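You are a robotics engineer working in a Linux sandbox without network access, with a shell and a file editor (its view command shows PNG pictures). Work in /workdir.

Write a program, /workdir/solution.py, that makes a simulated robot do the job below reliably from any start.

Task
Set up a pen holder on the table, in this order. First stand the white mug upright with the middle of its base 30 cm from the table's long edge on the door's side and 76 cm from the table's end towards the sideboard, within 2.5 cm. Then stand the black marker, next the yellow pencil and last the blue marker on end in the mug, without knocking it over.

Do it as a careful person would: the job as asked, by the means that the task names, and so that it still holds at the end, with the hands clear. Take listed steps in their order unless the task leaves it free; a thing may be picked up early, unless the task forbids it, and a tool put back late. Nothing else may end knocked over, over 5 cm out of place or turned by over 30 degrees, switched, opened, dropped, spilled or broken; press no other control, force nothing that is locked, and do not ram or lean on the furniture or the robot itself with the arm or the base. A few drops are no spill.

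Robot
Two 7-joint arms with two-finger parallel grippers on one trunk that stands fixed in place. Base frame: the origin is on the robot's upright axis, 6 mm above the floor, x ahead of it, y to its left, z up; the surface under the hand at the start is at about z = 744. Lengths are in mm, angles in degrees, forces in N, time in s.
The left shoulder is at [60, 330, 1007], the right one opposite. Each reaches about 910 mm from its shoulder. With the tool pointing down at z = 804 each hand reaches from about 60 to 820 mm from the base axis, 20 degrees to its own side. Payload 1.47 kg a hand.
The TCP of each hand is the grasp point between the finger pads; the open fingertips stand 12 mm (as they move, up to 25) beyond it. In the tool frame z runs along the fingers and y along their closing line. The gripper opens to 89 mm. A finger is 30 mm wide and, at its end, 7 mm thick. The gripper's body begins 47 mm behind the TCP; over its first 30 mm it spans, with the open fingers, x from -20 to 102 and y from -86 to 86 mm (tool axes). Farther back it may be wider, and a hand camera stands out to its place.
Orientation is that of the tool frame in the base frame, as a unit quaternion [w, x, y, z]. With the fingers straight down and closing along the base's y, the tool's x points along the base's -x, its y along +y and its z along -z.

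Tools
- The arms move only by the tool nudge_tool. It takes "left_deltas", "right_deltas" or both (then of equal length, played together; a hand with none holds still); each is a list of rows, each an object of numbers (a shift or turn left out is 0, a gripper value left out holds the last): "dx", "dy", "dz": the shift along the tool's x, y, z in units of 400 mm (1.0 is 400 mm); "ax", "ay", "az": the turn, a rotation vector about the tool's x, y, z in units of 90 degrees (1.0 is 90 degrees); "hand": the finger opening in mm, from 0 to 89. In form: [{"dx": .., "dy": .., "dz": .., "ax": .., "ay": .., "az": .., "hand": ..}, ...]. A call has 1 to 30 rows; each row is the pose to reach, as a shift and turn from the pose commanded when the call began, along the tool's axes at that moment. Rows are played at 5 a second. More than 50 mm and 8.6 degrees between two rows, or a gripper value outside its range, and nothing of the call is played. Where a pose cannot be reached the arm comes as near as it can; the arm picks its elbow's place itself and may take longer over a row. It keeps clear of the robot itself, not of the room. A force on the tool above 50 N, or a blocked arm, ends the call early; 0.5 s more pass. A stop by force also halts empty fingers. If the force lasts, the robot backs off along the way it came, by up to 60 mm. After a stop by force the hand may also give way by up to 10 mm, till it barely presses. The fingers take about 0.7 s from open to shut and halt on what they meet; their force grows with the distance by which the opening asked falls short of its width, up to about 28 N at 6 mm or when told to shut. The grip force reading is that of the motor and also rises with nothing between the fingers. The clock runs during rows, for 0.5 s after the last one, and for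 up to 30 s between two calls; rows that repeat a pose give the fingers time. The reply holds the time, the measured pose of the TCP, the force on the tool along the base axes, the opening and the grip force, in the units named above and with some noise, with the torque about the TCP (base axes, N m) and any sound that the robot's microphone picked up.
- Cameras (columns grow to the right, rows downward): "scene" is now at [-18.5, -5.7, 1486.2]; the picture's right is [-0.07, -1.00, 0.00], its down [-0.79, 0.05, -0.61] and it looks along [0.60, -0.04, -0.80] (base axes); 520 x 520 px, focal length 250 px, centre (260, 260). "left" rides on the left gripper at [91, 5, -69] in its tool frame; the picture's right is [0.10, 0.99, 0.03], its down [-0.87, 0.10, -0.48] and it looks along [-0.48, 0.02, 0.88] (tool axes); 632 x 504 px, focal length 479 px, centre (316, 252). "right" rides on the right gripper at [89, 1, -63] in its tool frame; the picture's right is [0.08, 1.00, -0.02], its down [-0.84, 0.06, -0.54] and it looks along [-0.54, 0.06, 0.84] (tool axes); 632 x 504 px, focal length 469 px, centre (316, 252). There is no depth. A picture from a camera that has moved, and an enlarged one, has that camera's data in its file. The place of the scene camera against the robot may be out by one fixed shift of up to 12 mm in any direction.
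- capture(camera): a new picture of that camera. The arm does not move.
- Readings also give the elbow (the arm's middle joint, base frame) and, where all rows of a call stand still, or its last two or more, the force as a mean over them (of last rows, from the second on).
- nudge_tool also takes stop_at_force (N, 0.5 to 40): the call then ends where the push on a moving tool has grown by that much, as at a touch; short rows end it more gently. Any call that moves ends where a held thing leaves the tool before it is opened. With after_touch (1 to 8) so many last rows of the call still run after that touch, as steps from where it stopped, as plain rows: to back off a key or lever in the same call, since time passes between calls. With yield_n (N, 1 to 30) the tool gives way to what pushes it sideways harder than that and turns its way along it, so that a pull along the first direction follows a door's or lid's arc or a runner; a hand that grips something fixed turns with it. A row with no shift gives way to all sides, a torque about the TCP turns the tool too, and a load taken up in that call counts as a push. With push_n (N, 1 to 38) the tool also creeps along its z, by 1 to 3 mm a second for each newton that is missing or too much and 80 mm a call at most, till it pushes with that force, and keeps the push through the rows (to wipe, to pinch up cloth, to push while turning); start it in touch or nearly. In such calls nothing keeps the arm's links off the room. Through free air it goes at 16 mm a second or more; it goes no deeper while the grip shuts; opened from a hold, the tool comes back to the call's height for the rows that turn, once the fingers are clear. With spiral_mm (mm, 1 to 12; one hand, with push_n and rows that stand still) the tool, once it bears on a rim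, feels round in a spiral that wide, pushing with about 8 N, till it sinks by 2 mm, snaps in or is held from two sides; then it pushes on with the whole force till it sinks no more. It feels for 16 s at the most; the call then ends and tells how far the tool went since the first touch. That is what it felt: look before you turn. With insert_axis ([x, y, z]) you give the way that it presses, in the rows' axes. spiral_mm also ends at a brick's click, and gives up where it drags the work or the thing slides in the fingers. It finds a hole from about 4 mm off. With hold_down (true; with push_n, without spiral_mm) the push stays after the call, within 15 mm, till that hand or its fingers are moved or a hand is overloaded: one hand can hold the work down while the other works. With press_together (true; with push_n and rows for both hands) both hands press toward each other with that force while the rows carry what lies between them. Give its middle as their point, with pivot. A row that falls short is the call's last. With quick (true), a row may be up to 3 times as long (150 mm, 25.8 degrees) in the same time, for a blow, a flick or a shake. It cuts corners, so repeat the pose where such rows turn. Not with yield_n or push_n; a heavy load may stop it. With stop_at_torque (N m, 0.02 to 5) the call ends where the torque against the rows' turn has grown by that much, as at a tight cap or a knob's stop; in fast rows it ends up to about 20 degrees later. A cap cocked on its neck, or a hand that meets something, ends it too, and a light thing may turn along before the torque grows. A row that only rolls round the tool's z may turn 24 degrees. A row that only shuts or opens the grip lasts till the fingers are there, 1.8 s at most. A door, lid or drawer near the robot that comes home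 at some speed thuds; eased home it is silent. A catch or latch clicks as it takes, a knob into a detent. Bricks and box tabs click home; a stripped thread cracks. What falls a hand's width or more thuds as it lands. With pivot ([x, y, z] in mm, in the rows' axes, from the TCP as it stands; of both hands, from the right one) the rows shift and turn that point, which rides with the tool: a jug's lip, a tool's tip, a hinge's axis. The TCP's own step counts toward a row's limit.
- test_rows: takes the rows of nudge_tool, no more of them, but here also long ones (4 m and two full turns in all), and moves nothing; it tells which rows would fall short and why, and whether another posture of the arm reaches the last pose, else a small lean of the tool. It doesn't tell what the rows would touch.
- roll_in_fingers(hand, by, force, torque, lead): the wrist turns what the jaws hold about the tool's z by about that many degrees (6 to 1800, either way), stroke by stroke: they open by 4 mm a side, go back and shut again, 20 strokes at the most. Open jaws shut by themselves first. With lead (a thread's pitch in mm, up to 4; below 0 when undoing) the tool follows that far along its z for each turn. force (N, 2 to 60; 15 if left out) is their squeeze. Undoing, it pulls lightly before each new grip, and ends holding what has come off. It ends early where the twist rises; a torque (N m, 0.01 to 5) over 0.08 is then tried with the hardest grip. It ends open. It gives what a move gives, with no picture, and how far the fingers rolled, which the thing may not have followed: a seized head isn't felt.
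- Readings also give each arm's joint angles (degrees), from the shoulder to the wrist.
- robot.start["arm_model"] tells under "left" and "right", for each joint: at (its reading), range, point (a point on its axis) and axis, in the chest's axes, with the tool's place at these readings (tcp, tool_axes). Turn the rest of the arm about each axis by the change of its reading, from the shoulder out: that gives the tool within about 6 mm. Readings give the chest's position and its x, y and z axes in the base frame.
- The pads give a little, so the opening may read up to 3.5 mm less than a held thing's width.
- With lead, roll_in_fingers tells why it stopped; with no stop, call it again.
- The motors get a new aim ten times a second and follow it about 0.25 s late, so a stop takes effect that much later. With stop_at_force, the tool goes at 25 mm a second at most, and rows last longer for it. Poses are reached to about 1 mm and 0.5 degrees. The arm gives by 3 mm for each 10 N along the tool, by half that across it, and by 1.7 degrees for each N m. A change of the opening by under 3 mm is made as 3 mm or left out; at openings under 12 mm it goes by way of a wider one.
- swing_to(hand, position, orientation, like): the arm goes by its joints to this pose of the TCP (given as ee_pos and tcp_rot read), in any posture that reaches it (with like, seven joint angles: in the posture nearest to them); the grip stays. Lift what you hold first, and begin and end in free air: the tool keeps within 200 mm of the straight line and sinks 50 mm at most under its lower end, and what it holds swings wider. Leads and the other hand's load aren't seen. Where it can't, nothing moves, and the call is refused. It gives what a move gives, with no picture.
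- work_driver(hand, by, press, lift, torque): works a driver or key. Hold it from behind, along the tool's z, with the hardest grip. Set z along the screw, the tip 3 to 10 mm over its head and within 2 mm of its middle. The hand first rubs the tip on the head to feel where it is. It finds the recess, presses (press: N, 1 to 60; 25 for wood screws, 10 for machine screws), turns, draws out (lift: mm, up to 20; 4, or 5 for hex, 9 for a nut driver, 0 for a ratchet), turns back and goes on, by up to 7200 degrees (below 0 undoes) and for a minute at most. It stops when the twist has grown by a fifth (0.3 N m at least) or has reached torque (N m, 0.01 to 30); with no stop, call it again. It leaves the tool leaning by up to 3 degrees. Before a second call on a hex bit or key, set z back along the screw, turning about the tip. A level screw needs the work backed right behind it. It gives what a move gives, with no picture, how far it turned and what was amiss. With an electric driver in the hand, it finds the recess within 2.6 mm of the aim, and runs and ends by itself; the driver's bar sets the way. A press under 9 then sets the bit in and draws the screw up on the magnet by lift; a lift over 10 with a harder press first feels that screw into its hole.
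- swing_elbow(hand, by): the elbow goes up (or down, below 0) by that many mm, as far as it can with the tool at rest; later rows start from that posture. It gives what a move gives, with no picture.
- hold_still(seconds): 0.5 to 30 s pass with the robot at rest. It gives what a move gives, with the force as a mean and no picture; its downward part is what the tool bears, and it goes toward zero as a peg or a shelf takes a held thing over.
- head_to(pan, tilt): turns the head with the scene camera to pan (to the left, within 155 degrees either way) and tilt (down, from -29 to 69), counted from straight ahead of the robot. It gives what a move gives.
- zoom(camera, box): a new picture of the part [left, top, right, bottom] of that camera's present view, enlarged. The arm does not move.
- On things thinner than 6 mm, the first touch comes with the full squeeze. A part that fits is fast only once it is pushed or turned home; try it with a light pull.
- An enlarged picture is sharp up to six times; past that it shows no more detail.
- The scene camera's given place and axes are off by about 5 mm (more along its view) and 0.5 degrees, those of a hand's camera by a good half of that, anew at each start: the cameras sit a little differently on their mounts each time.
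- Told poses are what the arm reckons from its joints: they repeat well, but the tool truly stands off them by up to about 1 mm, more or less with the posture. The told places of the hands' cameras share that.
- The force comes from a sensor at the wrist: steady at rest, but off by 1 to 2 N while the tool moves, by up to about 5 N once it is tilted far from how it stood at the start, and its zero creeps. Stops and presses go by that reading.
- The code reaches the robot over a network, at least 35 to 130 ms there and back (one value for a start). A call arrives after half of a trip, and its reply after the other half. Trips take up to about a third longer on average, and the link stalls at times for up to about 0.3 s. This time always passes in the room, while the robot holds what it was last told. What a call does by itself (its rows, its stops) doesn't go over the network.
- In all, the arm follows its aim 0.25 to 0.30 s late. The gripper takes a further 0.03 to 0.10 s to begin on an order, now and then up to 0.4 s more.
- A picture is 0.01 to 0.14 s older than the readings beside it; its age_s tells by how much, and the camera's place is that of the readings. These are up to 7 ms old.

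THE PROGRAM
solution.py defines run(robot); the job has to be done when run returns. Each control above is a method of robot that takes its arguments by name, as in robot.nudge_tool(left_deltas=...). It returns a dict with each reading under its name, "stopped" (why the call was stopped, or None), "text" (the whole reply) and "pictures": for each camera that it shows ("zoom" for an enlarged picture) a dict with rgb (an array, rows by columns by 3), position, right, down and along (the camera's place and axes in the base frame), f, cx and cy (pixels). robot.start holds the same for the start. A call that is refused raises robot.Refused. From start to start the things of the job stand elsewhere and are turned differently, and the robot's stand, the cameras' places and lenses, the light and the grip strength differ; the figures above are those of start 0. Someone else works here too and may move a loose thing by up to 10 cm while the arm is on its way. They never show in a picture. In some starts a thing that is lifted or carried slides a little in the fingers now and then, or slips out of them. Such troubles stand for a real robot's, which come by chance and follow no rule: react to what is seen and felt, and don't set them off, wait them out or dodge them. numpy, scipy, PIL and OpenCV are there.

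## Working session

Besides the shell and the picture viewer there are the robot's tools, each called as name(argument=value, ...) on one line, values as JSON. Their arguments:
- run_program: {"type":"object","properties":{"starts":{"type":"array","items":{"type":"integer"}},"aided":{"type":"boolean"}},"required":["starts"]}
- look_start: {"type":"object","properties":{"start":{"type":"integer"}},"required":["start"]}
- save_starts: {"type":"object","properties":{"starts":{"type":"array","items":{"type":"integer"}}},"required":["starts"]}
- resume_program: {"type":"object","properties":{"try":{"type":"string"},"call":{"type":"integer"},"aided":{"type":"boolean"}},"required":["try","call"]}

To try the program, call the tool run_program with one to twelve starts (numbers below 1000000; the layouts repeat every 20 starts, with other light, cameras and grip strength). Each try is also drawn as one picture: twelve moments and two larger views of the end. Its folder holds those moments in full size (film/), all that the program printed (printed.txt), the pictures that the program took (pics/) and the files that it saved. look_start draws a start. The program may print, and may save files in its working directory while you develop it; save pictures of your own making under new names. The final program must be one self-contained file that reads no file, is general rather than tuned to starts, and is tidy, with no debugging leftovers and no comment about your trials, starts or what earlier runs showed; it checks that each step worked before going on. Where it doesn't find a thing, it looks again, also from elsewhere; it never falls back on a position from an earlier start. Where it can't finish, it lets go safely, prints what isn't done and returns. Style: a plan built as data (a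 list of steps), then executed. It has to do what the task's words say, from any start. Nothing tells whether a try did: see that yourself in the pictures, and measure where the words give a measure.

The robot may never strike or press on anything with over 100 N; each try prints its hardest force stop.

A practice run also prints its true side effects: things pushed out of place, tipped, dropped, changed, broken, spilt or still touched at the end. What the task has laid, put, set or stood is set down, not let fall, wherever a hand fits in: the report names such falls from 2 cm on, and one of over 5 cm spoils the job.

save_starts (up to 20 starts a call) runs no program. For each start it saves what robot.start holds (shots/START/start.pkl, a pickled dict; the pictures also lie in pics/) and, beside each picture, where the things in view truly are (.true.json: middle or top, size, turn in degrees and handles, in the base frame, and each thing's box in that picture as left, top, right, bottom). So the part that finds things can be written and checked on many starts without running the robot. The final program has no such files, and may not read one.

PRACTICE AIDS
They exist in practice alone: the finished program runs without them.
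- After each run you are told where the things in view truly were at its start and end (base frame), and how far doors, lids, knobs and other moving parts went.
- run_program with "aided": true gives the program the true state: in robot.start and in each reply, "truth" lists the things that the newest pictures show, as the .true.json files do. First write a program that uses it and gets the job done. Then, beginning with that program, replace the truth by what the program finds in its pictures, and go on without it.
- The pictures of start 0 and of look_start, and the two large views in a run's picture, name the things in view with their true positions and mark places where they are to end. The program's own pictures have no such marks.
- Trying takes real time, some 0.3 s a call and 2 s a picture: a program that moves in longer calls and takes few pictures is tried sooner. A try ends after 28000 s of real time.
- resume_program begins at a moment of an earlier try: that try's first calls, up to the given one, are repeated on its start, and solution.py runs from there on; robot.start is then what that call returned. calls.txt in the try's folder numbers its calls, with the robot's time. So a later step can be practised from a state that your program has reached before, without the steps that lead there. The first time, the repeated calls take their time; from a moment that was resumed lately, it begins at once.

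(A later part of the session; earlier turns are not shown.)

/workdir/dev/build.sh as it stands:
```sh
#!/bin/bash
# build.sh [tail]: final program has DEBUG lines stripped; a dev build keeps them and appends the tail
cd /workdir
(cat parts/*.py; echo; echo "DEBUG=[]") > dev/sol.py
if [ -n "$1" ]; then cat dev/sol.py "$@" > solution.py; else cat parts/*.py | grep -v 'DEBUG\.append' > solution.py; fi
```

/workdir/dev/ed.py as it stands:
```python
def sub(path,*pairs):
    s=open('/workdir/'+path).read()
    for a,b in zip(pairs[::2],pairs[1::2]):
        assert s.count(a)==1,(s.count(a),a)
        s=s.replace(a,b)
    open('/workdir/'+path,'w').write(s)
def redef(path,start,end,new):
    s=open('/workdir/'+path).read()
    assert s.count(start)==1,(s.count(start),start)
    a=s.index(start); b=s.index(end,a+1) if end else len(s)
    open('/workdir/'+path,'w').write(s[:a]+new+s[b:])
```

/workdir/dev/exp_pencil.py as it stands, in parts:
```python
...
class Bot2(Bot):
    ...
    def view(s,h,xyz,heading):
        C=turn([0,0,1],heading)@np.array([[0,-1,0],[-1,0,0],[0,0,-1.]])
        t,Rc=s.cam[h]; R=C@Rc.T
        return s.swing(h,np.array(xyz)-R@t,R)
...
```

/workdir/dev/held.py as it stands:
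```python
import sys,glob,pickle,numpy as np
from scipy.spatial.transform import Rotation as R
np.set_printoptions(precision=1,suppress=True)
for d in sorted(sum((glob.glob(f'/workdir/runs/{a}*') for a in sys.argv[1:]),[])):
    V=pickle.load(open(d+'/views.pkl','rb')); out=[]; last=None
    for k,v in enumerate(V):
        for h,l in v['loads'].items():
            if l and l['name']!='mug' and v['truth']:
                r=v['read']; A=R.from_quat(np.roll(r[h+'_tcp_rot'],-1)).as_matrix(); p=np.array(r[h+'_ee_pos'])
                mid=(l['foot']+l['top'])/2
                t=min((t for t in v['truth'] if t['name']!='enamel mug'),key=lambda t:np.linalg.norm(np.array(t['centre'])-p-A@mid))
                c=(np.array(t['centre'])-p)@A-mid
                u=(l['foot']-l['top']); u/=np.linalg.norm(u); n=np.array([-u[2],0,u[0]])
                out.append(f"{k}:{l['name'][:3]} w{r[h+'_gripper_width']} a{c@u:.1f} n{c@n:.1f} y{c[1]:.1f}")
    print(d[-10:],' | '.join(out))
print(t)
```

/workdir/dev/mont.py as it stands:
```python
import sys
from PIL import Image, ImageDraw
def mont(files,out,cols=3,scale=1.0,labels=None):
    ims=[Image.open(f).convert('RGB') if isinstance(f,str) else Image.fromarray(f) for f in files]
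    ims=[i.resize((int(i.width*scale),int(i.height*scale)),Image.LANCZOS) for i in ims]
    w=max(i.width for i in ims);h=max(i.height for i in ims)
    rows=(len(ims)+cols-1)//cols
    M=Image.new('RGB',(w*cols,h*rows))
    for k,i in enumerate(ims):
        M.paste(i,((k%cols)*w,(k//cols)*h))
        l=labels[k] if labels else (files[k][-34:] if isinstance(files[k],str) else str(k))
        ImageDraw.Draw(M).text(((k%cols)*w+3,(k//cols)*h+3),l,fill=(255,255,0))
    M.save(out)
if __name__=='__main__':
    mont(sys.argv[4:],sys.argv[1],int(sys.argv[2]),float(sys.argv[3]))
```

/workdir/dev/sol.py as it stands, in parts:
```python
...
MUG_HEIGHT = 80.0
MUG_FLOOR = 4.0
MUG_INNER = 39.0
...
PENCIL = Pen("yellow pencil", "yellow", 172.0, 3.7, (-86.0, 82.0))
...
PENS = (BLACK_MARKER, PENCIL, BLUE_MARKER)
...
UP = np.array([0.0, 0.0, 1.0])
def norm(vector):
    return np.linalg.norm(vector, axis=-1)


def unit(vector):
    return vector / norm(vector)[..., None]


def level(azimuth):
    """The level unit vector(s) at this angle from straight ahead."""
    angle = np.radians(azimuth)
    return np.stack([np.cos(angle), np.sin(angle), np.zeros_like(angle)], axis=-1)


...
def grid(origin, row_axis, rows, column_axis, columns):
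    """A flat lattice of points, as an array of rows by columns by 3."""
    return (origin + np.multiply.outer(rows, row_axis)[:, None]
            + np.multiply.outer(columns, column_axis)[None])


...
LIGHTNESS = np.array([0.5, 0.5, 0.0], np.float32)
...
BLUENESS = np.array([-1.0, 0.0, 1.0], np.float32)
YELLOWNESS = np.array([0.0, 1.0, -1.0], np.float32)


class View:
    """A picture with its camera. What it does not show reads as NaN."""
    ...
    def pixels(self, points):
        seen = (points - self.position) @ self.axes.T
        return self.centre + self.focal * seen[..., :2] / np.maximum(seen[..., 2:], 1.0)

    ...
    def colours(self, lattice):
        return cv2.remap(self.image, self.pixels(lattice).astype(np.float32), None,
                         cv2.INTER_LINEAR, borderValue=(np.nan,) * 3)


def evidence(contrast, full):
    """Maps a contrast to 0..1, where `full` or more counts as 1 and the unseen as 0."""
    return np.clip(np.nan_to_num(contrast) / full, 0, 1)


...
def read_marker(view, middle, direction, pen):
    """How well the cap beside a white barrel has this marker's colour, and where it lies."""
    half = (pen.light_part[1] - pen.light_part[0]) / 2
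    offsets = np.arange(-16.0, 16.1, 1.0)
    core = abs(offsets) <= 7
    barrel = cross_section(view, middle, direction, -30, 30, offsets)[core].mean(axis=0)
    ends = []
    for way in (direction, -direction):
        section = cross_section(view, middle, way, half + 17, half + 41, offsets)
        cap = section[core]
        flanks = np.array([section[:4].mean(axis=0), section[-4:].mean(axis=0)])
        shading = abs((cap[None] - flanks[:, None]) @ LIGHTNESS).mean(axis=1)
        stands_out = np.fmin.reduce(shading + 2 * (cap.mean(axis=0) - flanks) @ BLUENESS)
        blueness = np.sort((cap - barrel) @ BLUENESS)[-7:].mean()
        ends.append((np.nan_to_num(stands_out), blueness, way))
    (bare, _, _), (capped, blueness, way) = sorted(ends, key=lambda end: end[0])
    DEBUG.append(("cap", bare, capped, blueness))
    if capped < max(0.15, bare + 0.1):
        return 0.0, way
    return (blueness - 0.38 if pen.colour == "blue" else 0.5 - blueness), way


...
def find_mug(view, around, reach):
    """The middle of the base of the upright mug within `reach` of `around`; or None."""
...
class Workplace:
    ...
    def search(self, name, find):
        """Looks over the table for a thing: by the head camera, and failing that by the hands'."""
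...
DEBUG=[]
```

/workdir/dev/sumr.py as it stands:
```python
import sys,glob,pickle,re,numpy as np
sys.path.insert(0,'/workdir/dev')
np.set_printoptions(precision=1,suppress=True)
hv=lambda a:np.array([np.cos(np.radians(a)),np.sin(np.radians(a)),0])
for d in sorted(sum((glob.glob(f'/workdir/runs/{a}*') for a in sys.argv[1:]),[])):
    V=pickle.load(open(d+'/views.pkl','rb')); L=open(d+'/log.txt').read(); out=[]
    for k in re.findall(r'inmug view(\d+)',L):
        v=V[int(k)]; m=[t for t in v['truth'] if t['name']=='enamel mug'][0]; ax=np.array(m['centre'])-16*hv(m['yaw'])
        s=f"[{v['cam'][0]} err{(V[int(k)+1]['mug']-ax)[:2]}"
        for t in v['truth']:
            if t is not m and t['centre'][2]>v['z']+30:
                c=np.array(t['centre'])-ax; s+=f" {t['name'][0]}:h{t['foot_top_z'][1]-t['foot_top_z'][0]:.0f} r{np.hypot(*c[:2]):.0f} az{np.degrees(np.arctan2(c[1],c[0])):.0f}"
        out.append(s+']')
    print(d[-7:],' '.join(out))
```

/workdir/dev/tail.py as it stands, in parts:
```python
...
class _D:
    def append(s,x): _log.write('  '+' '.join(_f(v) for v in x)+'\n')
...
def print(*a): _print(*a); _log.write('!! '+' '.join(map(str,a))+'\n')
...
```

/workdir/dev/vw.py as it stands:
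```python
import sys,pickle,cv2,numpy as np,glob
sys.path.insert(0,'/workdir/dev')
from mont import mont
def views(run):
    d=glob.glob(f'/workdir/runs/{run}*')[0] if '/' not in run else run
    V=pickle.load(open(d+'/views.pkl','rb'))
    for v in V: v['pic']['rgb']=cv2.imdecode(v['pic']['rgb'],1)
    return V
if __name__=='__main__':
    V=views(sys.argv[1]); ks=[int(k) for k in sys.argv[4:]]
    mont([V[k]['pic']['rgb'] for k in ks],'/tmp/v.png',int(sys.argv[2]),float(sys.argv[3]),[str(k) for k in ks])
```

```bash
cd /workdir && python3 dev/sumr.py 011; python3 dev/held.py 011 | sed -E 's/ y-?[0-9.]+//g' | cut -c1-330; for s in 8 10 12 13 14 15 17 18 19; do echo -n "$s: "; awk '/^  insert/{l=$2" "$3" r"$4" l"$5} /^  above/{printf "%s | ", l}' runs/011_start$s/log.txt; echo; done
```

```text
start10 [l err[-3.4  3.6] m:h135 r28 az-44] [l err[-3.2  3.4] m:h135 r28 az-44 p:h171 r35 az168] [l err[-3.4  2.8] m:h135 r28 az-44 p:h171 r35 az170 m:h137 r27 az85]
start11 
start12 [l err[-3.9 -1.9] m:h136 r28 az-59] [l err[-3.7 -1.7] m:h136 r28 az-59 p:h171 r34 az177] [r err[5.1 3.8] m:h122 r19 az17 p:h130 r23 az-126 m:h131 r23 az-176]
start13 [r err[-1.4  0.8] m:h136 r29 az65] [l err[ 0.4 -4.8] m:h136 r29 az65 p:h172 r35 az-164] [r err[-0.6 -0.4] m:h136 r29 az65 p:h171 r35 az-164 m:h137 r29 az153]
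start14 [l err[ 0.9 -0.3] m:h136 r25 az-46] [l err[ 0.7 -0.6] m:h136 r25 az-46 p:h170 r35 az178] [r err[6.3 0.8] m:h136 r26 az-45 p:h132 r22 az-164 m:h136 r27 az167]
start15 [l err[4.8 2.4] m:h136 r29 az-51] [l err[4.9 2.4] m:h136 r29 az-51 p:h133 r24 az142]
start16 
start17 [l err[1.8 0.4] m:h136 r28 az-50] [r err[3.1 0. ] m:h136 r28 az-50 p:h168 r37 az169]
start18 [r err[ 1.4 -1.2] m:h136 r28 az45] [l err[0.9 3.3] p:h170 r35 az-175 m:h136 r28 az45] [r err[ 1.2 -0.7] m:h137 r27 az-42 p:h170 r35 az-175 m:h136 r28 az45]
start19 [l err[ 2.1 -2.2] m:h136 r29 az-62] [l err[ 1.9 -2.2] m:h136 r29 az-62 p:h170 r35 az165] [l err[ 2.3 -1.9] m:h136 r29 az-60 p:h146 r31 az170 m:h138 r29 az7]
_start8 [l err[-1.4  0.9] m:h136 r27 az-50] [l err[ 1.2 -0.1] m:h136 r28 az-48 p:h172 r34 az173] [r err[ 0.8 -3. ] m:h137 r27 az-60 p:h172 r34 az173 m:h135 r17 az91]
_start9 
11_start10 19:bla w20.4 a4.7 n-0.9 | 20:bla w20.4 a4.7 n-0.6 | 21:bla w20.4 a3.7 n-0.7 | 22:bla w20.4 a3.7 n-0.7 | 23:bla w20.4 a4.4 n-0.2 | 24:bla w20.4 a4.4 n-0.2 | 25:bla w20.4 a4.4 n-0.2 | 37:yel w7.8 a3.2 n0.1 | 38:yel w7.8 a4.1 n-0.6 | 39:yel w7.8 a4.1 n-0.6 | 40:yel w7.8 a4.1 n-0.6 | 41:yel w7.8 a3.6 n-1.3 | 42:yel w7.8 a
11_start11 
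11_start12 19:bla w16.6 a5.6 n0.2 | 20:bla w16.6 a5.6 n0.3 | 21:bla w16.6 a5.7 n-0.4 | 22:bla w16.6 a5.7 n-0.4 | 23:bla w16.6 a5.0 n0.4 | 24:bla w16.6 a5.0 n0.4 | 25:bla w16.6 a5.0 n0.4 | 37:yel w7.7 a0.1 n0.2 | 38:yel w7.7 a0.9 n0.5 | 39:yel w7.7 a0.9 n0.5 | 40:yel w7.7 a0.9 n0.5 | 41:yel w7.7 a0.5 n-0.9 | 42:yel w7.7 a0.5 n-0.
11_start13 23:bla w19.9 a0.6 n0.4 | 24:bla w19.9 a0.6 n0.8 | 25:bla w19.9 a0.6 n0.8 | 26:bla w19.9 a0.6 n0.8 | 27:bla w19.9 a0.7 n1.4 | 28:bla w19.9 a0.7 n1.4 | 29:bla w19.9 a0.7 n1.4 | 47:yel w7.6 a2.0 n0.4 | 48:yel w6.8 a2.6 n0.8 | 49:yel w6.8 a1.6 n0.8 | 50:yel w6.8 a1.6 n0.8 | 51:yel w6.8 a1.8 n0.8 | 52:yel w6.8 a1.8 n0.8 | 
11_start14 19:bla w16.8 a1.5 n-0.7 | 20:bla w16.8 a3.3 n2.9 | 21:bla w16.8 a3.2 n3.6 | 22:bla w16.8 a3.3 n2.9 | 23:bla w16.8 a2.7 n3.6 | 24:bla w16.8 a2.7 n3.6 | 25:bla w16.8 a2.7 n3.6 | 37:yel w7.5 a-1.3 n0.3 | 38:yel w7.5 a-0.0 n1.1 | 39:yel w7.5 a0.1 n1.0 | 40:yel w7.5 a0.1 n1.0 | 41:yel w7.5 a-1.3 n0.4 | 42:yel w7.5 a-1.3 n0
11_start15 19:bla w16.8 a-0.4 n-0.4 | 20:bla w16.8 a0.2 n-0.9 | 21:bla w16.8 a0.2 n-0.9 | 22:bla w16.8 a0.2 n-0.9 | 23:bla w16.8 a-0.4 n-0.0 | 24:bla w16.8 a-0.4 n-0.0 | 25:bla w16.8 a-0.4 n-0.0 | 37:yel w7.6 a-3.2 n-0.4 | 38:yel w7.6 a-2.6 n0.8 | 39:yel w7.6 a-2.4 n0.7 | 40:yel w7.6 a-2.4 n0.7 | 41:yel w7.6 a-2.8 n1.0 | 42:yel 
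11_start16 
11_start17 19:bla w20.0 a-0.9 n0.3 | 20:bla w20.0 a-0.3 n-0.1 | 21:bla w20.0 a-0.3 n-0.1 | 22:bla w20.0 a-0.3 n-0.1 | 23:bla w20.0 a-0.2 n0.5 | 24:bla w20.0 a-0.2 n0.5 | 25:bla w20.0 a-0.2 n0.5 | 37:yel w7.8 a-0.8 n0.3 | 38:yel w7.8 a0.3 n-0.3 | 39:yel w7.8 a0.3 n-0.3 | 40:yel w7.8 a0.3 n-0.3 | 41:yel w7.8 a-0.1 n-0.0 | 42:yel w
11_start18 20:bla w20.0 a8.2 n-0.7 | 21:bla w20.0 a7.9 n-0.7 | 22:bla w20.0 a7.9 n-0.7 | 23:bla w20.0 a7.9 n-0.7 | 24:bla w20.0 a7.4 n-0.4 | 25:bla w20.0 a7.4 n-0.4 | 26:bla w20.0 a7.4 n-0.4 | 38:yel w7.6 a-0.4 n-0.7 | 39:yel w7.6 a-0.4 n0.5 | 40:yel w7.6 a-1.5 n0.3 | 41:yel w7.6 a-1.5 n0.3 | 42:yel w7.6 a-0.9 n0.5 | 43:yel w7.6
11_start19 24:bla w16.8 a-2.4 n0.4 | 25:bla w16.8 a-0.7 n1.6 | 26:bla w16.8 a-0.7 n1.6 | 27:bla w16.8 a-0.7 n1.6 | 28:bla w16.8 a-1.1 n2.0 | 29:bla w16.8 a-1.1 n2.0 | 30:bla w16.8 a-1.1 n2.0 | 42:yel w7.6 a-3.1 n0.4 | 43:yel w7.6 a-4.0 n0.5 | 44:yel w7.6 a-4.0 n0.5 | 45:yel w7.6 a-4.0 n0.5 | 46:yel w7.6 a-4.0 n0.2 | 47:yel w7.6 
011_start8 23:bla w16.8 a1.2 n-0.1 | 24:bla w16.8 a0.7 n-0.3 | 25:bla w16.8 a0.7 n-0.3 | 26:bla w16.8 a0.7 n-0.3 | 27:bla w16.8 a0.6 n-0.4 | 28:bla w16.8 a0.6 n-0.4 | 29:bla w16.8 a0.6 n-0.4 | 41:yel w7.7 a2.0 n-0.1 | 42:yel w7.2 a2.7 n-0.3 | 43:yel w7.2 a2.7 n-0.3 | 44:yel w7.2 a2.7 n-0.3 | 45:yel w7.2 a2.2 n-0.6 | 46:yel w7.2 
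011_start9 
{'name': 'marker pen', 'centre': [662.0, 135.0, 837.0], 'size': [135.0, 20.0, 18.0], 'yaw': -85.0, 'tilt': 84, 'foot_top_z': [768.0, 905.0]}
8: -50 -50 r13.92 linf | -95 -185 r47.56 l24.14 | 95 95 r13.64 l-5.25 | 
10: -50 -50 r14.17 linf | -95 -185 r47.85 l22.17 | -95 85 r3.89 l13.38 | 
12: -50 -50 r14.50 linf | -95 -185 r48.17 l23.92 | 50 140 r10.15 l6.82 | 
13: 65 65 r13.40 linf | -80 -170 r47.70 l19.85 | 65 155 r9.86 l6.37 | 
14: -50 -50 r14.32 linf | -95 -185 r47.77 l22.72 | 50 140 r10.55 l4.15 | 
15: -65 -65 r14.04 linf | -95 -185 r47.64 l20.88 | -50 40 r10.40 l7.52 | 
17: -50 -50 r14.04 linf | 80 170 r47.44 l22.74 | 
18: 50 50 r14.35 linf | -80 -170 r48.13 l21.52 | 50 -40 r10.81 l6.75 | 
19: -65 -65 r13.70 linf | -110 -200 r47.69 l20.63 | 110 110 r13.53 l-3.51 | -65 25 r10.54 l6.35 | 
```

```bash
cd /workdir && cat > dev/creep.py <<'E'
import sys,glob,pickle,re,numpy as np
hv=lambda a:np.array([np.cos(np.radians(a)),np.sin(np.radians(a)),0])
for d in sorted(sum((glob.glob(f'/workdir/runs/{a}*') for a in sys.argv[1:]),[])):
    out=[];last=None;sign=None;sg=None;t0=None;w=None
    for l in open(d+'/log.txt'):
        if l.startswith('  pengrip'): sg=l.split()[2]
        m=re.search(r' w([\d.]+) ',l)
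        if m: w=float(m[1])
        if w and 6<w<8.2: sign=sg; ww=w; continue
        m=re.search(r' t([\d.]+) .*ena(\[.*?\])y(-?\d+).* pen(\[.*?\])y(-?\d+)h(\d+)',l)
        if m and int(m[6])>100 and sign:
            c=np.array(eval(m[4]))-(np.array(eval(m[2]))-16*hv(float(m[3]))); t0=t0 or float(m[1]); t=float(m[1])-t0
            s=f"h{m[6]} az{np.degrees(np.arctan2(c[1],c[0])):.0f} y{m[5]}"
            if s!=last: out.append(f"{t:.0f}s {s}"); last=s
    if out: print(d[-11:],'point' if sign=='1' else 'eraser',ww,' | '.join(out[:7]),f'({t:.0f}s)')
E
python3 dev/creep.py 009 010 011
```

```text
/009_start0 point 7.6 0s h171 az-84 y90 (70s)
/010_start1 point 7.6 0s h171 az-93 y91 (74s)
/010_start2 eraser 7.7 0s h172 az-92 y-77 | 66s h172 az-92 y-76 (74s)
/010_start3 eraser 6.8 0s h170 az-88 y-92 (74s)
/010_start4 point 7.6 0s h172 az-91 y83 | 64s h171 az-91 y83 (72s)
/010_start5 point 7.6 0s h137 az-142 y4 | 67s h137 az-142 y5 (71s)
/010_start6 eraser 7.2 0s h171 az-86 y-97 | 72s h134 az-143 y-168 (79s)
/010_start7 point 7.6 0s h132 az-119 y57 | 64s h132 az-117 y58 (70s)
011_start10 point 7.8 0s h171 az168 y-5 | 48s h171 az170 y-3 (64s)
011_start12 point 7.7 0s h171 az177 y-5 | 56s h131 az-116 y68 | 71s h130 az-126 y52 (76s)
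011_start13 eraser 6.8 0s h172 az-164 y-176 | 50s h171 az-164 y-174 (68s)
011_start14 point 7.5 0s h170 az178 y-7 | 52s h132 az-171 y11 | 65s h132 az-164 y13 (72s)
011_start15 point 7.6 0s h133 az142 y-59 | 42s h132 az128 y-65 | 50s h132 az126 y-65 | 58s h132 az128 y-64 (311s)
011_start17 eraser 7.8 0s h168 az169 y168 | 51s h168 az170 y170 | 75s h131 az169 y174 | 99s h130 az169 y174 (112s)
011_start18 point 7.6 0s h170 az-175 y9 (76s)
011_start19 point 7.6 0s h170 az165 y-18 | 46s h170 az165 y-17 | 56s h170 az165 y-18 | 109s h147 az170 y-17 | 120s h146 az170 y-17 (126s)
/011_start8 eraser 7.2 0s h172 az173 y176 | 50s h172 az173 y177 | 62s h172 az173 y178 (67s)
```

```bash
cd /workdir && awk '/^[0-9]+ t/{n=$1} /!!/{print n, $0}' runs/011_start17/log.txt | head -2; awk '/^[0-9]+ t/{n=$1} n>=166&&n<=186' runs/011_start17/log.txt | grep -E 'pengrip|STOP|capture|track|!!' | sed -E 's/ q\[[^]]*\]//; s/TRUE.* mar/ mar/' | cut -c1-140
```

```text
163 !! stand the blue marker in the mug: the blue marker has been moved
181 !! stand the blue marker in the mug: the hand met something above the blue marker
167 t239.4 capture  scene view55  mar[667, -43, 767]y161h18
  pengrip left -1 15 -17.39 -57.18 [32. 42. -0. 91. -6. 32. 18.]
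  pengrip left -1 27 -14.04 -43.87 [ 31.  39.  -0. 104. -25.  12.  36.]
  pengrip right -1 27 -14.04 -41.97 [ 33.  39.  -0.  98. -41.  32.  85.]
175 t248.0 capture  right view59  mar[667, -43, 767]y161h18
177 t249.4 capture  right view60  mar[667, -43, 767]y161h18
  pengrip right -1 15 -16.79 -54.85 [ 30.  40.  -0.  94. -18.  38.  63.]
  pengrip right -1 27 -12.70 -37.80 [ 32.  38.  -0. 100. -42.  31.  85.]
180 t253.3 capture  right view61  mar[667, -43, 767]y161h18
  track 1.00 [0.1 0.2 0. ] [-2.4  0.8  0. ]
181 t255.7 nudge_tool right [627.3, -31.3, 854.1] w35.1 F[0.1, -0.3, 1.2] STOP touch
!! stand the blue marker in the mug: the hand met something above the blue marker
186 t263.3 capture  scene view62  mar[667, -43, 767]y161h18
```

```bash
cd /workdir && python3 - <<'E'
import sys,re; sys.path.insert(0,'dev')
from vw import *
ims=[];lab=[]
V=views('011_start17')
ims+= [V[60]['pic']['rgb']]; lab+=['17:60']
for s,picks in ((10,[0,1,3]),(13,[2,4,5]),(18,[0,2,4]),(8,[2,4])):
    V=views(f'011_start{s}'); L=open(f'runs/011_start{s}/log.txt').read()
    ks=[int(k) for k in re.findall(r'(?:above|floor).* view\d+ view(\d+)',L)]
    for p in picks: ims.append(V[ks[p]]['pic']['rgb']); lab.append(f'{s}:{ks[p]}')
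print([i.shape for i in ims][:2])
ims=[cv2.resize(i,(int(i.shape[1]*380/max(i.shape)),int(i.shape[0]*380/max(i.shape))),interpolation=cv2.INTER_AREA) for i in ims]
mont(ims,'/tmp/v.png',4,1,lab)
E
```

```text
[(504, 632, 3), (520, 520, 3)]
```

View /tmp/v.png

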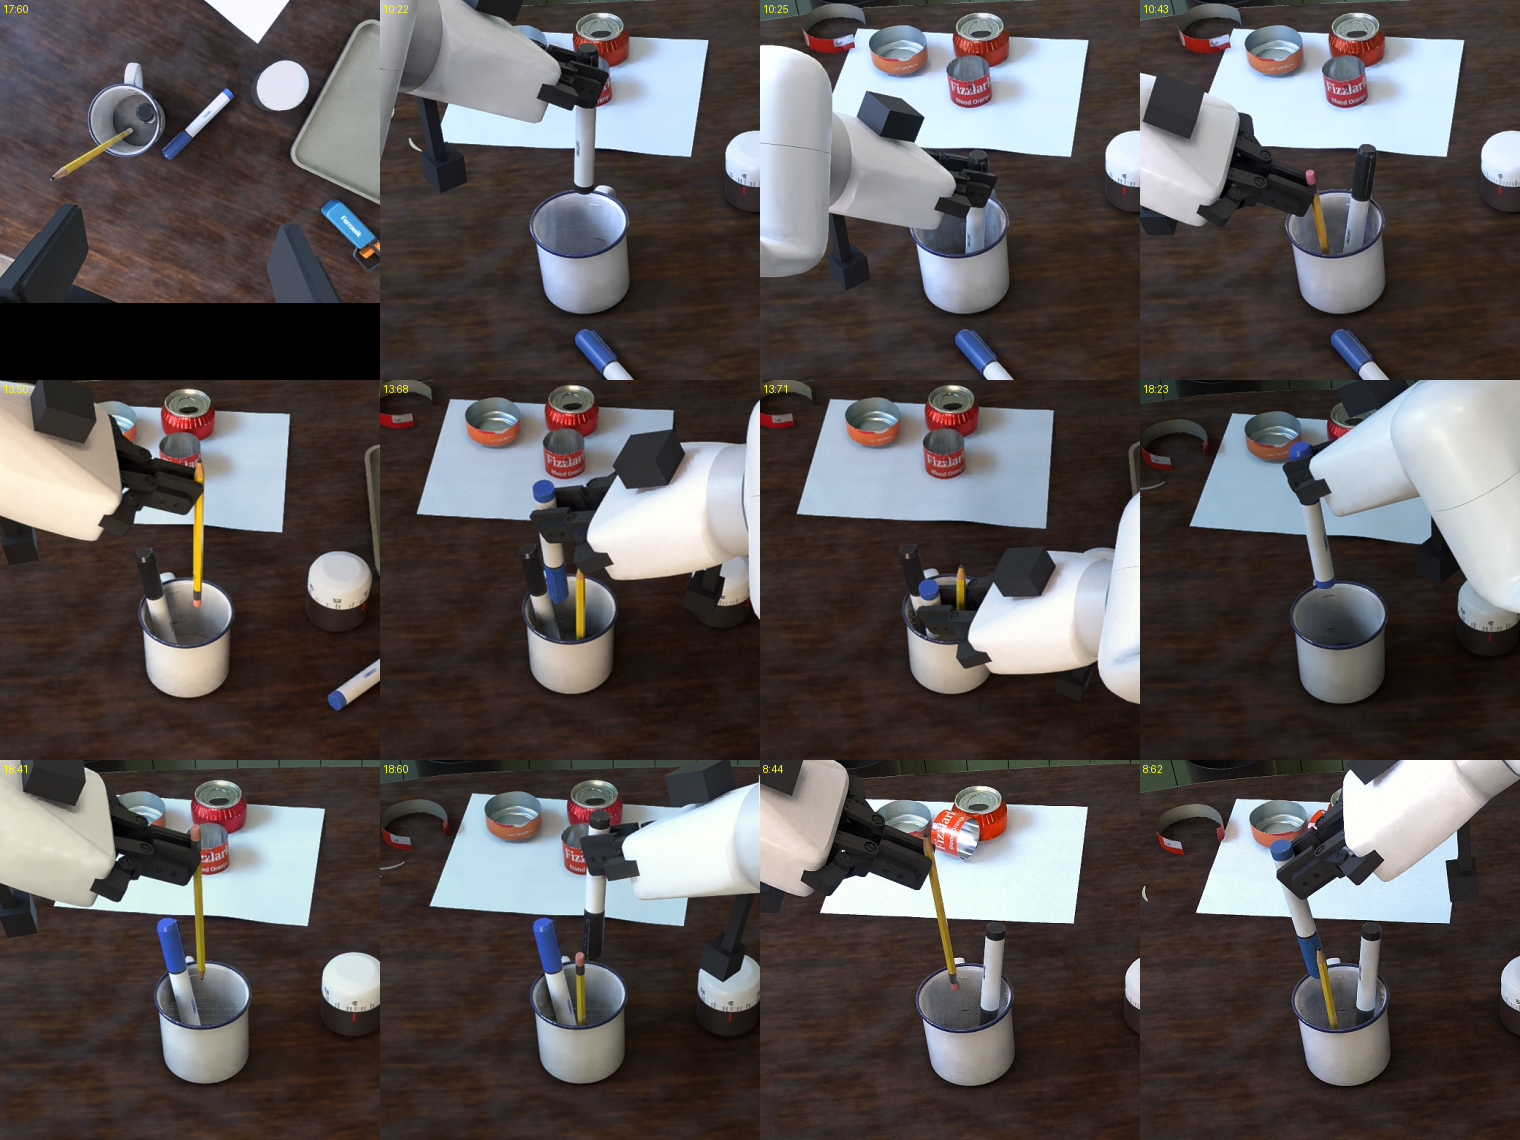

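```bash
cd /workdir && awk '/^[0-9]+ t/{n=$1} /^  cap|^  best/{printf "%s:%s; ", n, $0}' runs/011_start18/log.txt | tr -s ' '; echo; for d in runs/009* runs/010* runs/011*; do echo -n "${d: -7}: "; grep '^  cap' $d/log.txt | awk '$3>0.15&&$3>$2+0.1{printf "%.2f\n",$4}' | sort -n | uniq | tr '\n' ' '; echo; done | cut -c1-150; python3 dev/vw.py 011_start18 3 0.7 14 16 17
```

```text
57: cap -0.06 0.65 0.22; 57: best 1.00; 57: cap -0.28 3.34 0.90; 63: cap 0.06 0.88 0.45; 63: best 1.00; 63: cap 0.01 3.31 0.98; 63: cap -0.19 1.58 -0.44; 63: best 0.80; 63: cap -0.00 3.32 0.98; 63: cap 0.07 0.88 0.45; 65: cap -0.01 2.91 0.98; 65: cap -0.10 1.47 -0.45; 65: best 1.00; 65: cap -0.00 2.89 0.98; 106: best 1.00; 111: best 1.00; 150: cap -0.05 0.65 0.23; 150: cap -0.06 0.64 0.22; 150: cap -0.05 0.66 0.23; 150: cap -0.07 0.66 0.23; 150: cap -0.07 0.66 0.23; 153: cap 0.03 0.63 0.44; 153: best 1.00; 153: cap 0.03 0.63 0.44; 153: cap 0.04 0.62 0.43; 161: cap 0.04 0.89 0.46; 161: best 1.00; 161: cap 0.04 0.88 0.46; 161: cap 0.03 0.90 0.46; 
_start0: 0.16 0.32 0.83 0.84 0.85 
_start1: 0.23 0.25 0.82 0.83 0.86 0.87 
_start2: 0.07 0.29 0.86 0.87 0.88 
_start3: 0.18 0.25 0.29 0.88 1.00 1.01 1.15 
_start4: 0.31 0.32 0.86 0.88 1.03 
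_start5: -0.57 -0.56 -0.01 0.03 0.96 1.01 
_start6: -0.44 0.01 0.04 0.05 0.13 0.79 0.89 0.90 
_start7: 0.18 0.29 0.84 0.85 0.90 0.91 
start10: 0.03 0.05 0.28 0.74 0.75 0.77 0.78 0.84 
start11: 
start12: 0.29 0.32 0.72 0.86 
start13: 0.13 0.19 0.94 0.95 0.99 
start14: -1.48 0.25 0.26 0.33 0.91 1.07 
start15: 0.16 0.27 0.82 0.93 
start16: 0.10 0.11 0.12 0.85 
start17: -0.43 -0.42 -0.37 0.16 0.26 0.70 0.71 0.72 0.81 0.85 0.86 
start18: -0.45 -0.44 0.22 0.23 0.43 0.44 0.45 0.46 0.90 0.98 
start19: 0.15 0.25 0.79 0.82 0.87 0.88 0.92 
_start8: 0.13 0.14 0.17 0.65 0.75 
_start9: 
```

View /tmp/v.png

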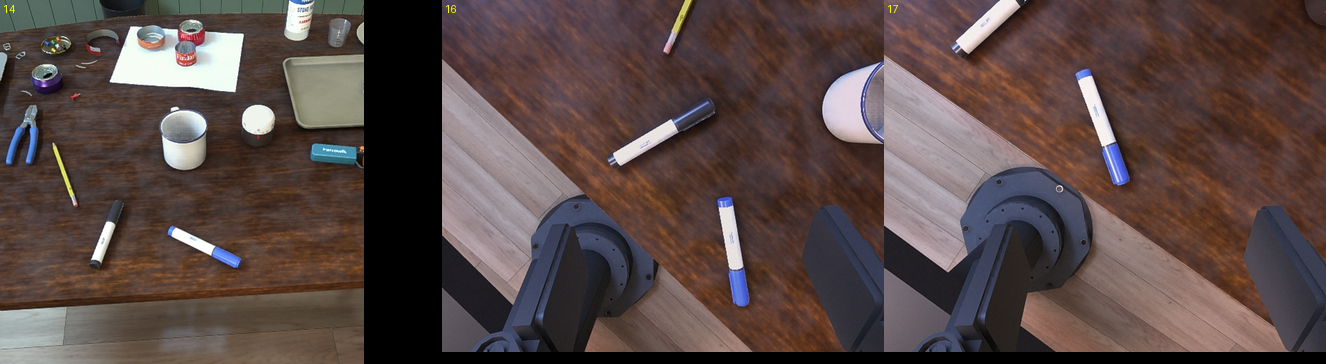

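```bash
cd /workdir && python3 - <<'E'
import sys; sys.path.insert(0,'dev')
from ed import *
sub('parts/1_vision.py','''        ends.append((np.nan_to_num(stands_out), blueness, way))
    (bare, _, _), (capped, blueness, way) = sorted(ends, key=lambda end: end[0])
    DEBUG.append(("cap", bare, capped, blueness))
    if capped < max(0.15, bare + 0.1):
        return 0.0, way
    return (blueness - 0.38 if pen.colour == "blue" else 0.5 - blueness), way
''','''        darkness = np.median((barrel - cap) @ LIGHTNESS)
        ends.append((np.nan_to_num(stands_out), blueness, darkness, way))
    (bare, *_), (capped, blueness, darkness, way) = sorted(ends, key=lambda end: end[0])
    DEBUG.append(("cap", bare, capped, blueness, darkness))
    if capped < max(0.15, bare + 0.1) or darkness < 0.35 or blueness < -0.25:
        return 0.0, way
    return (blueness - 0.42 if pen.colour == "blue" else 0.56 - max(blueness, 0.2)), way
''',
'''YELLOWNESS = np.array([0.0, 1.0, -1.0], np.float32)
''','''YELLOWNESS = np.array([0.0, 1.0, -1.0], np.float32)
YELLOW_NOT_BROWN = np.array([-1.0, 2.0, -1.0], np.float32)
''')
open('parts/1_vision.py','a').write('''def best_fit(score, low, high):
    """The best parameters between `low` and `high`, by a random search that narrows down."""
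    random = np.random.default_rng(0)
    trials = random.uniform(low, high, (8000, len(low)))
    for spread in (0.06, 0.04, 0.025, 0.015, 0.008, 0.004):
        leaders = trials[np.argsort(score(trials))[-50:]]
        scatter = random.normal(0, spread * np.subtract(high, low), (25, *leaders.shape))
        trials = np.vstack([leaders, *np.clip(leaders + scatter, low, high)])
    return trials[score(trials).argmax()]


def looks(colour, tint):
    """How much colours, given as their tint against white, look like the named one (0..1)."""
    lightness, blueness = tint @ LIGHTNESS, tint @ BLUENESS
    if colour == "white":
        return evidence(lightness + 0.7, 0.4) * evidence(0.45 - abs(blueness), 0.15)
    if colour == "black":
        return evidence(-lightness - 0.2, 0.4) * evidence(0.45 - abs(blueness - 0.1), 0.2)
    if colour == "blue":
        return evidence(blueness - 0.3, 0.25)
    return evidence(tint @ YELLOW_NOT_BROWN - 0.15, 0.2)


def pen_likeness(view, mug, pen, middles, to_heads):
    """How well a view of the mug shows the pen in each of many poses: in all, and its coloured part."""
    stations = np.linspace(-0.48, 0.48, 24) * pen.length
    coloured = abs(stations) < 68 if pen is PENCIL else stations != np.clip(stations, *pen.light_part)
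    axis = middles[:, None] + stations[:, None] * to_heads[:, None]
    across = unit(np.cross(view.position - middles, to_heads))
    offsets = pen.radius * np.array([-1, -1, 0, 1, 1]) + [-2, 1.7, 0, -1.7, 2]
    lattice = axis[:, :, None] + offsets[:, None] * across[:, None, None]
    span = np.linspace(-26, 26, 15)
    white = np.median(view.colours(grid(mug + MUG_HEIGHT * UP, level(0), span, level(90), span)), axis=(0, 1))
    tint = view.colours(lattice.reshape(len(axis), -1, 3)).reshape(lattice.shape) - white
    outline = evidence(norm(tint[:, :, [0, 4]] - tint[:, :, [1, 3]]), 0.5).mean(axis=2)
    paint = looks(pen.colour, tint[:, :, 1:4])
    rest = 1 - paint if pen is PENCIL else looks("white", tint[:, :, 1:4])
    likeness = np.where(coloured[:, None], paint, rest).mean(axis=2) * (0.3 + 0.7 * outline)
    sight = view.position - axis
    depth = mug[2] + MUG_HEIGHT - axis[..., 2]
    at_rim = axis + sight * (depth / sight[..., 2])[..., None]
    likeness[(depth > 0) & (norm((at_rim - mug)[..., :2]) > MUG_INNER)] = 0.4
    return np.array([likeness.mean(axis=1), likeness[:, coloured].mean(axis=1)])


def find_standing_pen(views, mug, pen):
    """The foot and the top of the pen where it stands in the mug; or None."""
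    def ends(trials):
        foot, at_rim = (np.c_[xy / np.maximum(norm(xy), 1)[:, None] * (MUG_INNER + 1 - pen.radius),
                              np.full(len(xy), z)]
                        for xy, z in ((trials[:, :2], MUG_FLOOR), (trials[:, 2:4], MUG_HEIGHT)))
        return mug + foot, mug + foot + pen.length * unit(at_rim - foot)

    def likeness(trials):
        foot, top = ends(trials)
        to_head = np.sign(trials[:, 4:]) * unit(top - foot)
        return np.mean([pen_likeness(view, mug, pen, (foot + top) / 2, to_head) for view in views], axis=0)

    best = best_fit(lambda trials: likeness(trials).sum(axis=0), [-1] * 5, [1] * 5)[None]
    DEBUG.append(("standing", pen.name, *likeness(best)[:, 0], *(np.vstack(ends(best)) - mug).round()))
    return np.vstack(ends(best)) if likeness(best).min() > 0.0 else None


''')
E
dev/build.sh dev/tail.py; cat > dev/t4.py <<'E'
import sys,re,glob,time; sys.path.insert(0,'/workdir/dev')
from vw import *
import sol; from sol import *
np.set_printoptions(precision=1,suppress=True)
ims=[];lab=[]
for d in sorted(sum((glob.glob(f'/workdir/runs/{a}*') for a in sys.argv[1:]),[])):
    V=views(d); L=open(d+'/log.txt').read(); out=[]
    for k in map(int,re.findall(r'inmug view(\d+)',L)):
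        top=View(V[k]['pic']); mug=V[k+1]['mug']
        zs=[j for j in range(k+1,min(k+6,len(V))) if V[j]['cam']=='zoom']
        if not zs: continue
        j=zs[0] if '011' in d else zs[-1]
        head=View(V[j]['pic']); seen=find_mug(head,mug,60)
        if seen is None: out.append('NOMUG'); continue
        head.position+=mug-seen; s=''
        for pen in PENS:
            t0=time.time(); e=find_standing_pen([top,head],mug,pen); D=sol.DEBUG[-1]
            T=[t for t in V[k]['truth'] if t['name'][0]==('p' if pen is PENCIL else 'm') and t['centre'][2]>mug[2]+30]
            err=min([norm(e.mean(0)-t['centre']) for t in T],default=99)
            s+=f" {pen.colour[:3]} {D[2]*100:.0f}/{D[3]*100:.0f} e{err:.0f}"
        out.append(s)
    print(d[-7:],' |'.join(out))
print(time.time()-t0)
E
python3 dev/t4.py 009 010 011
```

```text
_start0  bla 71/39 e5 yel 24/10 e99 blu 55/12 e8 |NOMUG
_start1  bla 77/65 e3 yel 24/10 e99 blu 55/16 e34 | bla 78/61 e6 yel 54/48 e4 blu 55/16 e34
_start2  bla 72/38 e3 yel 23/10 e99 blu 57/14 e10 | bla 71/37 e4 yel 84/89 e2 blu 56/16 e33
_start3  bla 72/44 e4 yel 26/9 e99 blu 53/15 e7 | bla 68/33 e3 yel 87/95 e4 blu 58/14 e2
_start4  bla 70/41 e5 yel 25/10 e99 blu 53/16 e36 | bla 70/38 e5 yel 69/68 e3 blu 55/16 e51
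_start5  bla 70/36 e5 yel 23/10 e99 blu 54/16 e13 | bla 71/37 e5 yel 82/86 e6 blu 58/12 e5
_start6  bla 62/61 e17 yel 23/10 e99 blu 54/16 e19 | bla 64/47 e18 yel 84/91 e1 blu 55/16 e20
_start7  bla 71/35 e8 yel 23/10 e99 blu 59/12 e10 | bla 55/46 e51 yel 67/65 e2 blu 55/17 e35
start10  bla 78/66 e5 yel 26/10 e99 blu 55/16 e19 | bla 79/69 e6 yel 73/70 e5 blu 53/17 e23 | bla 78/63 e5 yel 73/71 e6 blu 63/41 e7
start11 
start12  bla 66/29 e5 yel 25/10 e99 blu 61/15 e7 | bla 55/42 e53 yel 77/80 e4 blu 59/19 e6 | bla 50/60 e32 yel 65/64 e6 blu 60/44 e9
start13  bla 68/46 e3 yel 24/10 e99 blu 51/16 e27 | bla 70/54 e6 yel 83/87 e5 blu 53/19 e36 | bla 58/57 e18 yel 79/87 e3 blu 65/32 e12
start14  bla 75/51 e4 yel 24/10 e99 blu 58/14 e8 | bla 60/46 e7 yel 76/76 e1 blu 56/22 e4 | bla 62/24 e9 yel 70/69 e6 blu 68/40 e8
start15  bla 72/43 e6 yel 24/10 e99 blu 55/23 e13 | bla 71/40 e6 yel 78/79 e5 blu 55/28 e16
start16 
start17  bla 74/55 e3 yel 24/10 e99 blu 55/16 e20 | bla 71/46 e4 yel 79/82 e4 blu 54/16 e21
start18  bla 54/29 e43 yel 24/10 e99 blu 83/77 e4 | bla 57/53 e42 yel 80/82 e4 blu 82/78 e4 | bla 65/36 e3 yel 77/77 e1 blu 82/80 e5
start19  bla 66/32 e2 yel 24/10 e99 blu 55/16 e19 | bla 65/31 e3 yel 80/81 e3 blu 58/14 e3 | bla 64/51 e11 yel 74/72 e5 blu 65/37 e3
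_start8  bla 67/38 e2 yel 25/10 e99 blu 57/12 e3 | bla 65/36 e3 yel 74/74 e2 blu 56/20 e42 | bla 47/44 e29 yel 71/68 e4 blu 50/46 e7
_start9 
0.6206398010253906
```

```bash
cd /workdir && cat > dev/t5.py <<'E'
import sys,re,glob,time; sys.path.insert(0,'/workdir/dev')
from vw import *
import sol; from sol import *
ims=[]
for a in sys.argv[1:]:
    r,n=a.split(':'); d=f'/workdir/runs/{r}'; V=views(d); L=open(d+'/log.txt').read()
    k=int(re.findall(r'inmug view(\d+)',L)[int(n)])
    top=View(V[k]['pic']); mug=V[k+1]['mug']
    zs=[j for j in range(k+1,min(k+6,len(V))) if V[j]['cam']=='zoom']; j=zs[0] if '011' in d else zs[-1]
    head=View(V[j]['pic']); head.position+=mug-find_mug(head,mug,60)
    E=[find_standing_pen([top,head],mug,p) for p in PENS[:int(n)+1]]
    for v,i in((top,k),(head,j)):
        im=V[i]['pic']['rgb'].copy()
        for e,c in zip(E,((255,0,0),(0,255,0),(0,255,255))):
            if e is not None: p=v.pixels(e).round().astype(int); cv2.line(im,tuple(map(int,p[0])),tuple(map(int,p[1])),c,1)
        c=v.pixels(mug+90*UP).astype(int); h=int(95*v.focal/norm(v.position-mug-90*UP))
        ims.append(cv2.resize(im[max(c[1]-h,0):c[1]+h,max(c[0]-h,0):c[0]+h],(260,260)))
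mont(ims,'/tmp/v.png',6)
E
python3 dev/t5.py 010_start6:0 010_start7:1 011_start12:1 011_start12:2 011_start13:2 011_start8:2 011_start14:2 011_start19:2 011_start10:2
```

```text
(no output)
```

View /tmp/v.png

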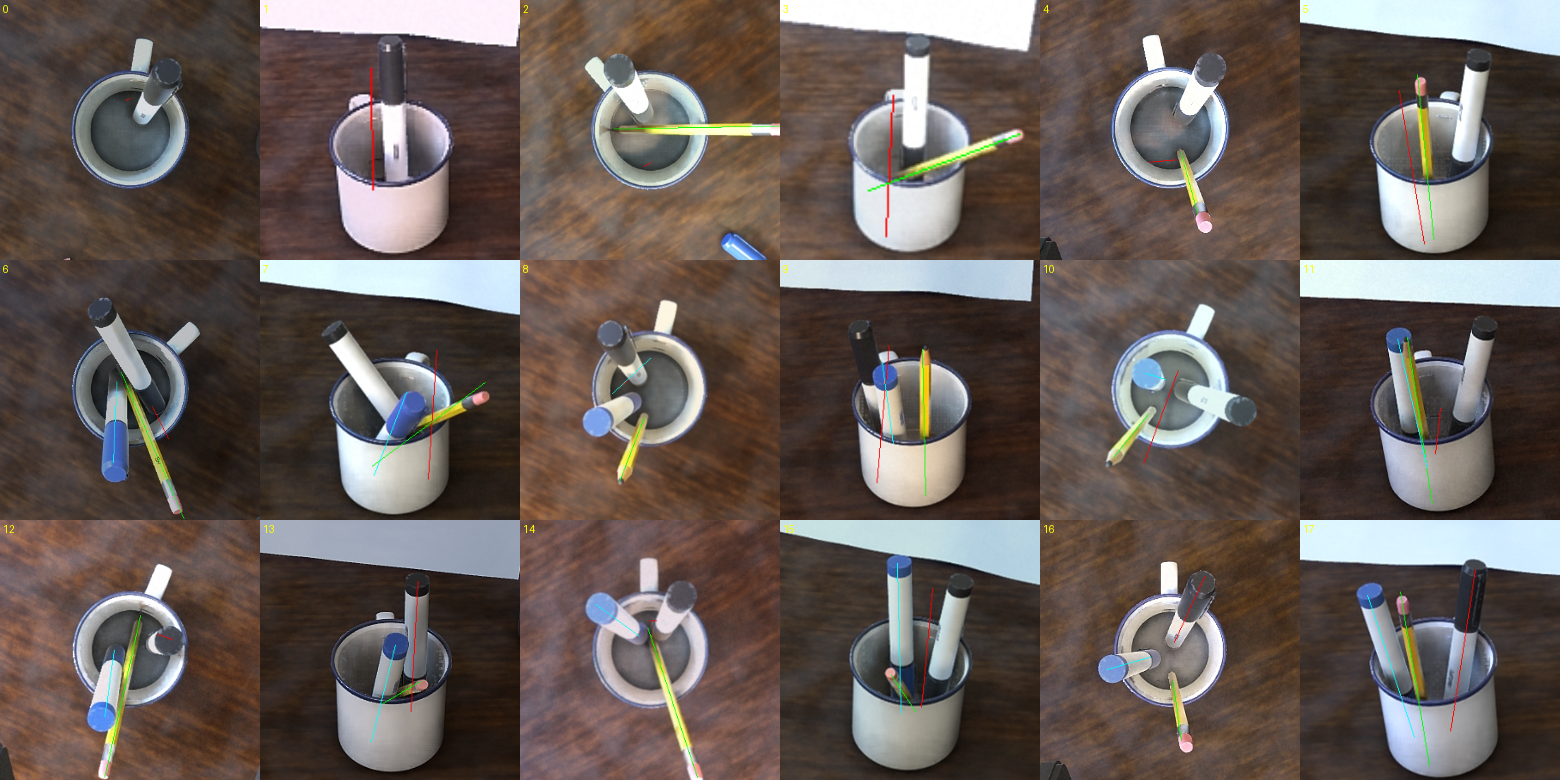

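```bash
cd /workdir && python3 - <<'E'
import sys; sys.path.insert(0,'dev')
from ed import *
redef('parts/1_vision.py','def pen_likeness(','def find_standing_pen(','''def pen_likeness(view, mug, pen, middles, to_heads):
    """How well a view of the mug shows the pen in each of many poses: in all, and its coloured part."""
    stations = np.linspace(-0.48, 0.48, 24) * pen.length
    coloured = abs(stations) < 68 if pen is PENCIL else stations != np.clip(stations, *pen.light_part)
    axis = middles[:, None] + stations[:, None] * to_heads[:, None]
    across = unit(np.cross(view.position - middles, to_heads))
    offsets = [np.cross(to_heads, across) * 0.9 * pen.radius]
    offsets += [across * side * (pen.radius + margin) for margin in (-1.7, 2) for side in (1, -1)]
    lattice = axis[:, :, None] + np.stack(offsets, axis=1)[:, None]
    span = np.linspace(-26, 26, 15)
    white = np.median(view.colours(grid(mug + MUG_HEIGHT * UP, level(0), span, level(90), span)), axis=(0, 1))
    tint = view.colours(lattice.reshape(len(axis), -1, 3)).reshape(lattice.shape) - white
    skin, contrast = tint[:, :, 0], tint[:, :, 1:3] - tint[:, :, 3:]
    outline = evidence(norm(contrast) + abs(contrast @ BLUENESS), 0.5)
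    outline = (outline.mean(axis=2) + outline.min(axis=2)) / 2
    paint = looks(pen.colour, skin)
    likeness = np.where(coloured, paint, 1 - paint if pen is PENCIL else looks("white", skin))
    likeness *= 0.25 + 0.75 * outline
    sight = view.position - axis
    depth = mug[2] + MUG_HEIGHT - axis[..., 2]
    at_rim = axis + sight * (depth / sight[..., 2])[..., None]
    likeness[(depth > 0) & (norm((at_rim - mug)[..., :2]) > MUG_INNER)] = 0.45
    return np.array([likeness.mean(axis=1), likeness[:, coloured].mean(axis=1)])


''')
sub('parts/1_vision.py','lambda trials: likeness(trials).sum(axis=0)','lambda trials: [1, 0.3] @ likeness(trials)',
'evidence(-lightness - 0.2, 0.4)','evidence(0.1 - lightness, 0.5)','evidence(lightness + 0.7, 0.4)','evidence(lightness + 0.5, 0.6)')
E
dev/build.sh dev/tail.py; python3 dev/t4.py 009 010 011 | sed 's/ yel 2[0-9]\/[0-9]* e99//'
```

```text
_start0  bla 76/56 e5 blu 57/9 e4 |NOMUG
_start1  bla 88/91 e3 blu 53/16 e32 | bla 89/89 e4 yel 61/55 e4 blu 55/16 e33
_start2  bla 80/62 e3 blu 59/9 e4 | bla 78/61 e3 yel 86/92 e3 blu 58/11 e5
_start3  bla 75/61 e2 blu 58/7 e3 | bla 78/57 e1 yel 86/95 e3 blu 59/7 e2
_start4  bla 81/67 e5 blu 57/13 e6 | bla 82/69 e9 yel 77/74 e3 blu 59/7 e9
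_start5  bla 74/54 e8 blu 57/9 e8 | bla 81/63 e5 yel 89/89 e6 blu 58/9 e4
_start6  bla 79/62 e2 blu 60/4 e5 | bla 75/54 e3 yel 86/94 e2 blu 60/4 e4
_start7  bla 71/38 e8 blu 59/9 e7 | bla 65/60 e41 yel 78/80 e2 blu 58/9 e3
start10  bla 92/92 e8 blu 56/4 e7 | bla 91/92 e8 yel 80/79 e7 blu 52/18 e19 | bla 91/92 e8 yel 81/80 e7 blu 62/36 e6
start11 
start12  bla 66/30 e7 blu 63/19 e6 | bla 54/67 e18 yel 85/86 e7 blu 60/23 e6 | bla 60/69 e8 yel 74/72 e3 blu 63/47 e6
start13  bla 81/77 e4 blu 53/16 e9 | bla 81/82 e6 yel 80/88 e5 blu 49/24 e16 | bla 70/60 e13 yel 79/87 e0 blu 64/32 e1
start14  bla 84/74 e3 blu 61/12 e3 | bla 76/61 e3 yel 86/86 e2 blu 63/23 e4 | bla 73/61 e4 yel 78/78 e5 blu 72/52 e4
start15  bla 67/67 e4 blu 62/15 e4 | bla 71/66 e4 yel 86/88 e6 blu 62/15 e4
start16 
start17  bla 80/64 e2 blu 52/17 e14 | bla 76/59 e3 yel 80/83 e3 blu 54/21 e13
start18  bla 62/51 e11 blu 89/83 e1 | bla 70/61 e8 yel 85/85 e3 blu 88/84 e4 | bla 69/55 e2 yel 85/85 e2 blu 86/84 e2
start19  bla 67/39 e2 blu 58/14 e1 | bla 65/42 e3 yel 84/86 e2 blu 58/19 e4 | bla 74/55 e2 yel 81/80 e4 blu 65/29 e2
_start8  bla 69/46 e2 blu 56/17 e3 | bla 66/41 e2 yel 72/72 e3 blu 56/17 e3 | bla 61/44 e5 yel 69/67 e5 blu 65/35 e5
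_start9 
0.47258591651916504
```

```bash
cd /workdir && python3 - <<'E'
import sys; sys.path.insert(0,'dev')
from ed import *
sub('parts/1_vision.py','''    return np.array([likeness.mean(axis=1), likeness[:, coloured].mean(axis=1)])
''','''    # What stands out of the mug tells more than what is in its shade.
    return np.array([np.average(likeness, 1, np.where(depth < 0, 1, 0.35)),
                     np.average(paint, 1, (coloured & (depth < 0)) + 1e-6)])
''','lambda trials: [1, 0.3] @ likeness(trials)','lambda trials: [1, 0.25] @ likeness(trials)')
E
dev/build.sh dev/tail.py; python3 dev/t4.py 009 010 011 | sed 's/ yel [0-9]*\/[0-9] e99//'
```

```text
Traceback (most recent call last):
  File "/workdir/dev/t4.py", line 19, in <module>
    err=min([norm(e.mean(0)-t['centre']) for t in T],default=99)
                  ^^^^^^
AttributeError: 'NoneType' object has no attribute 'mean'
```

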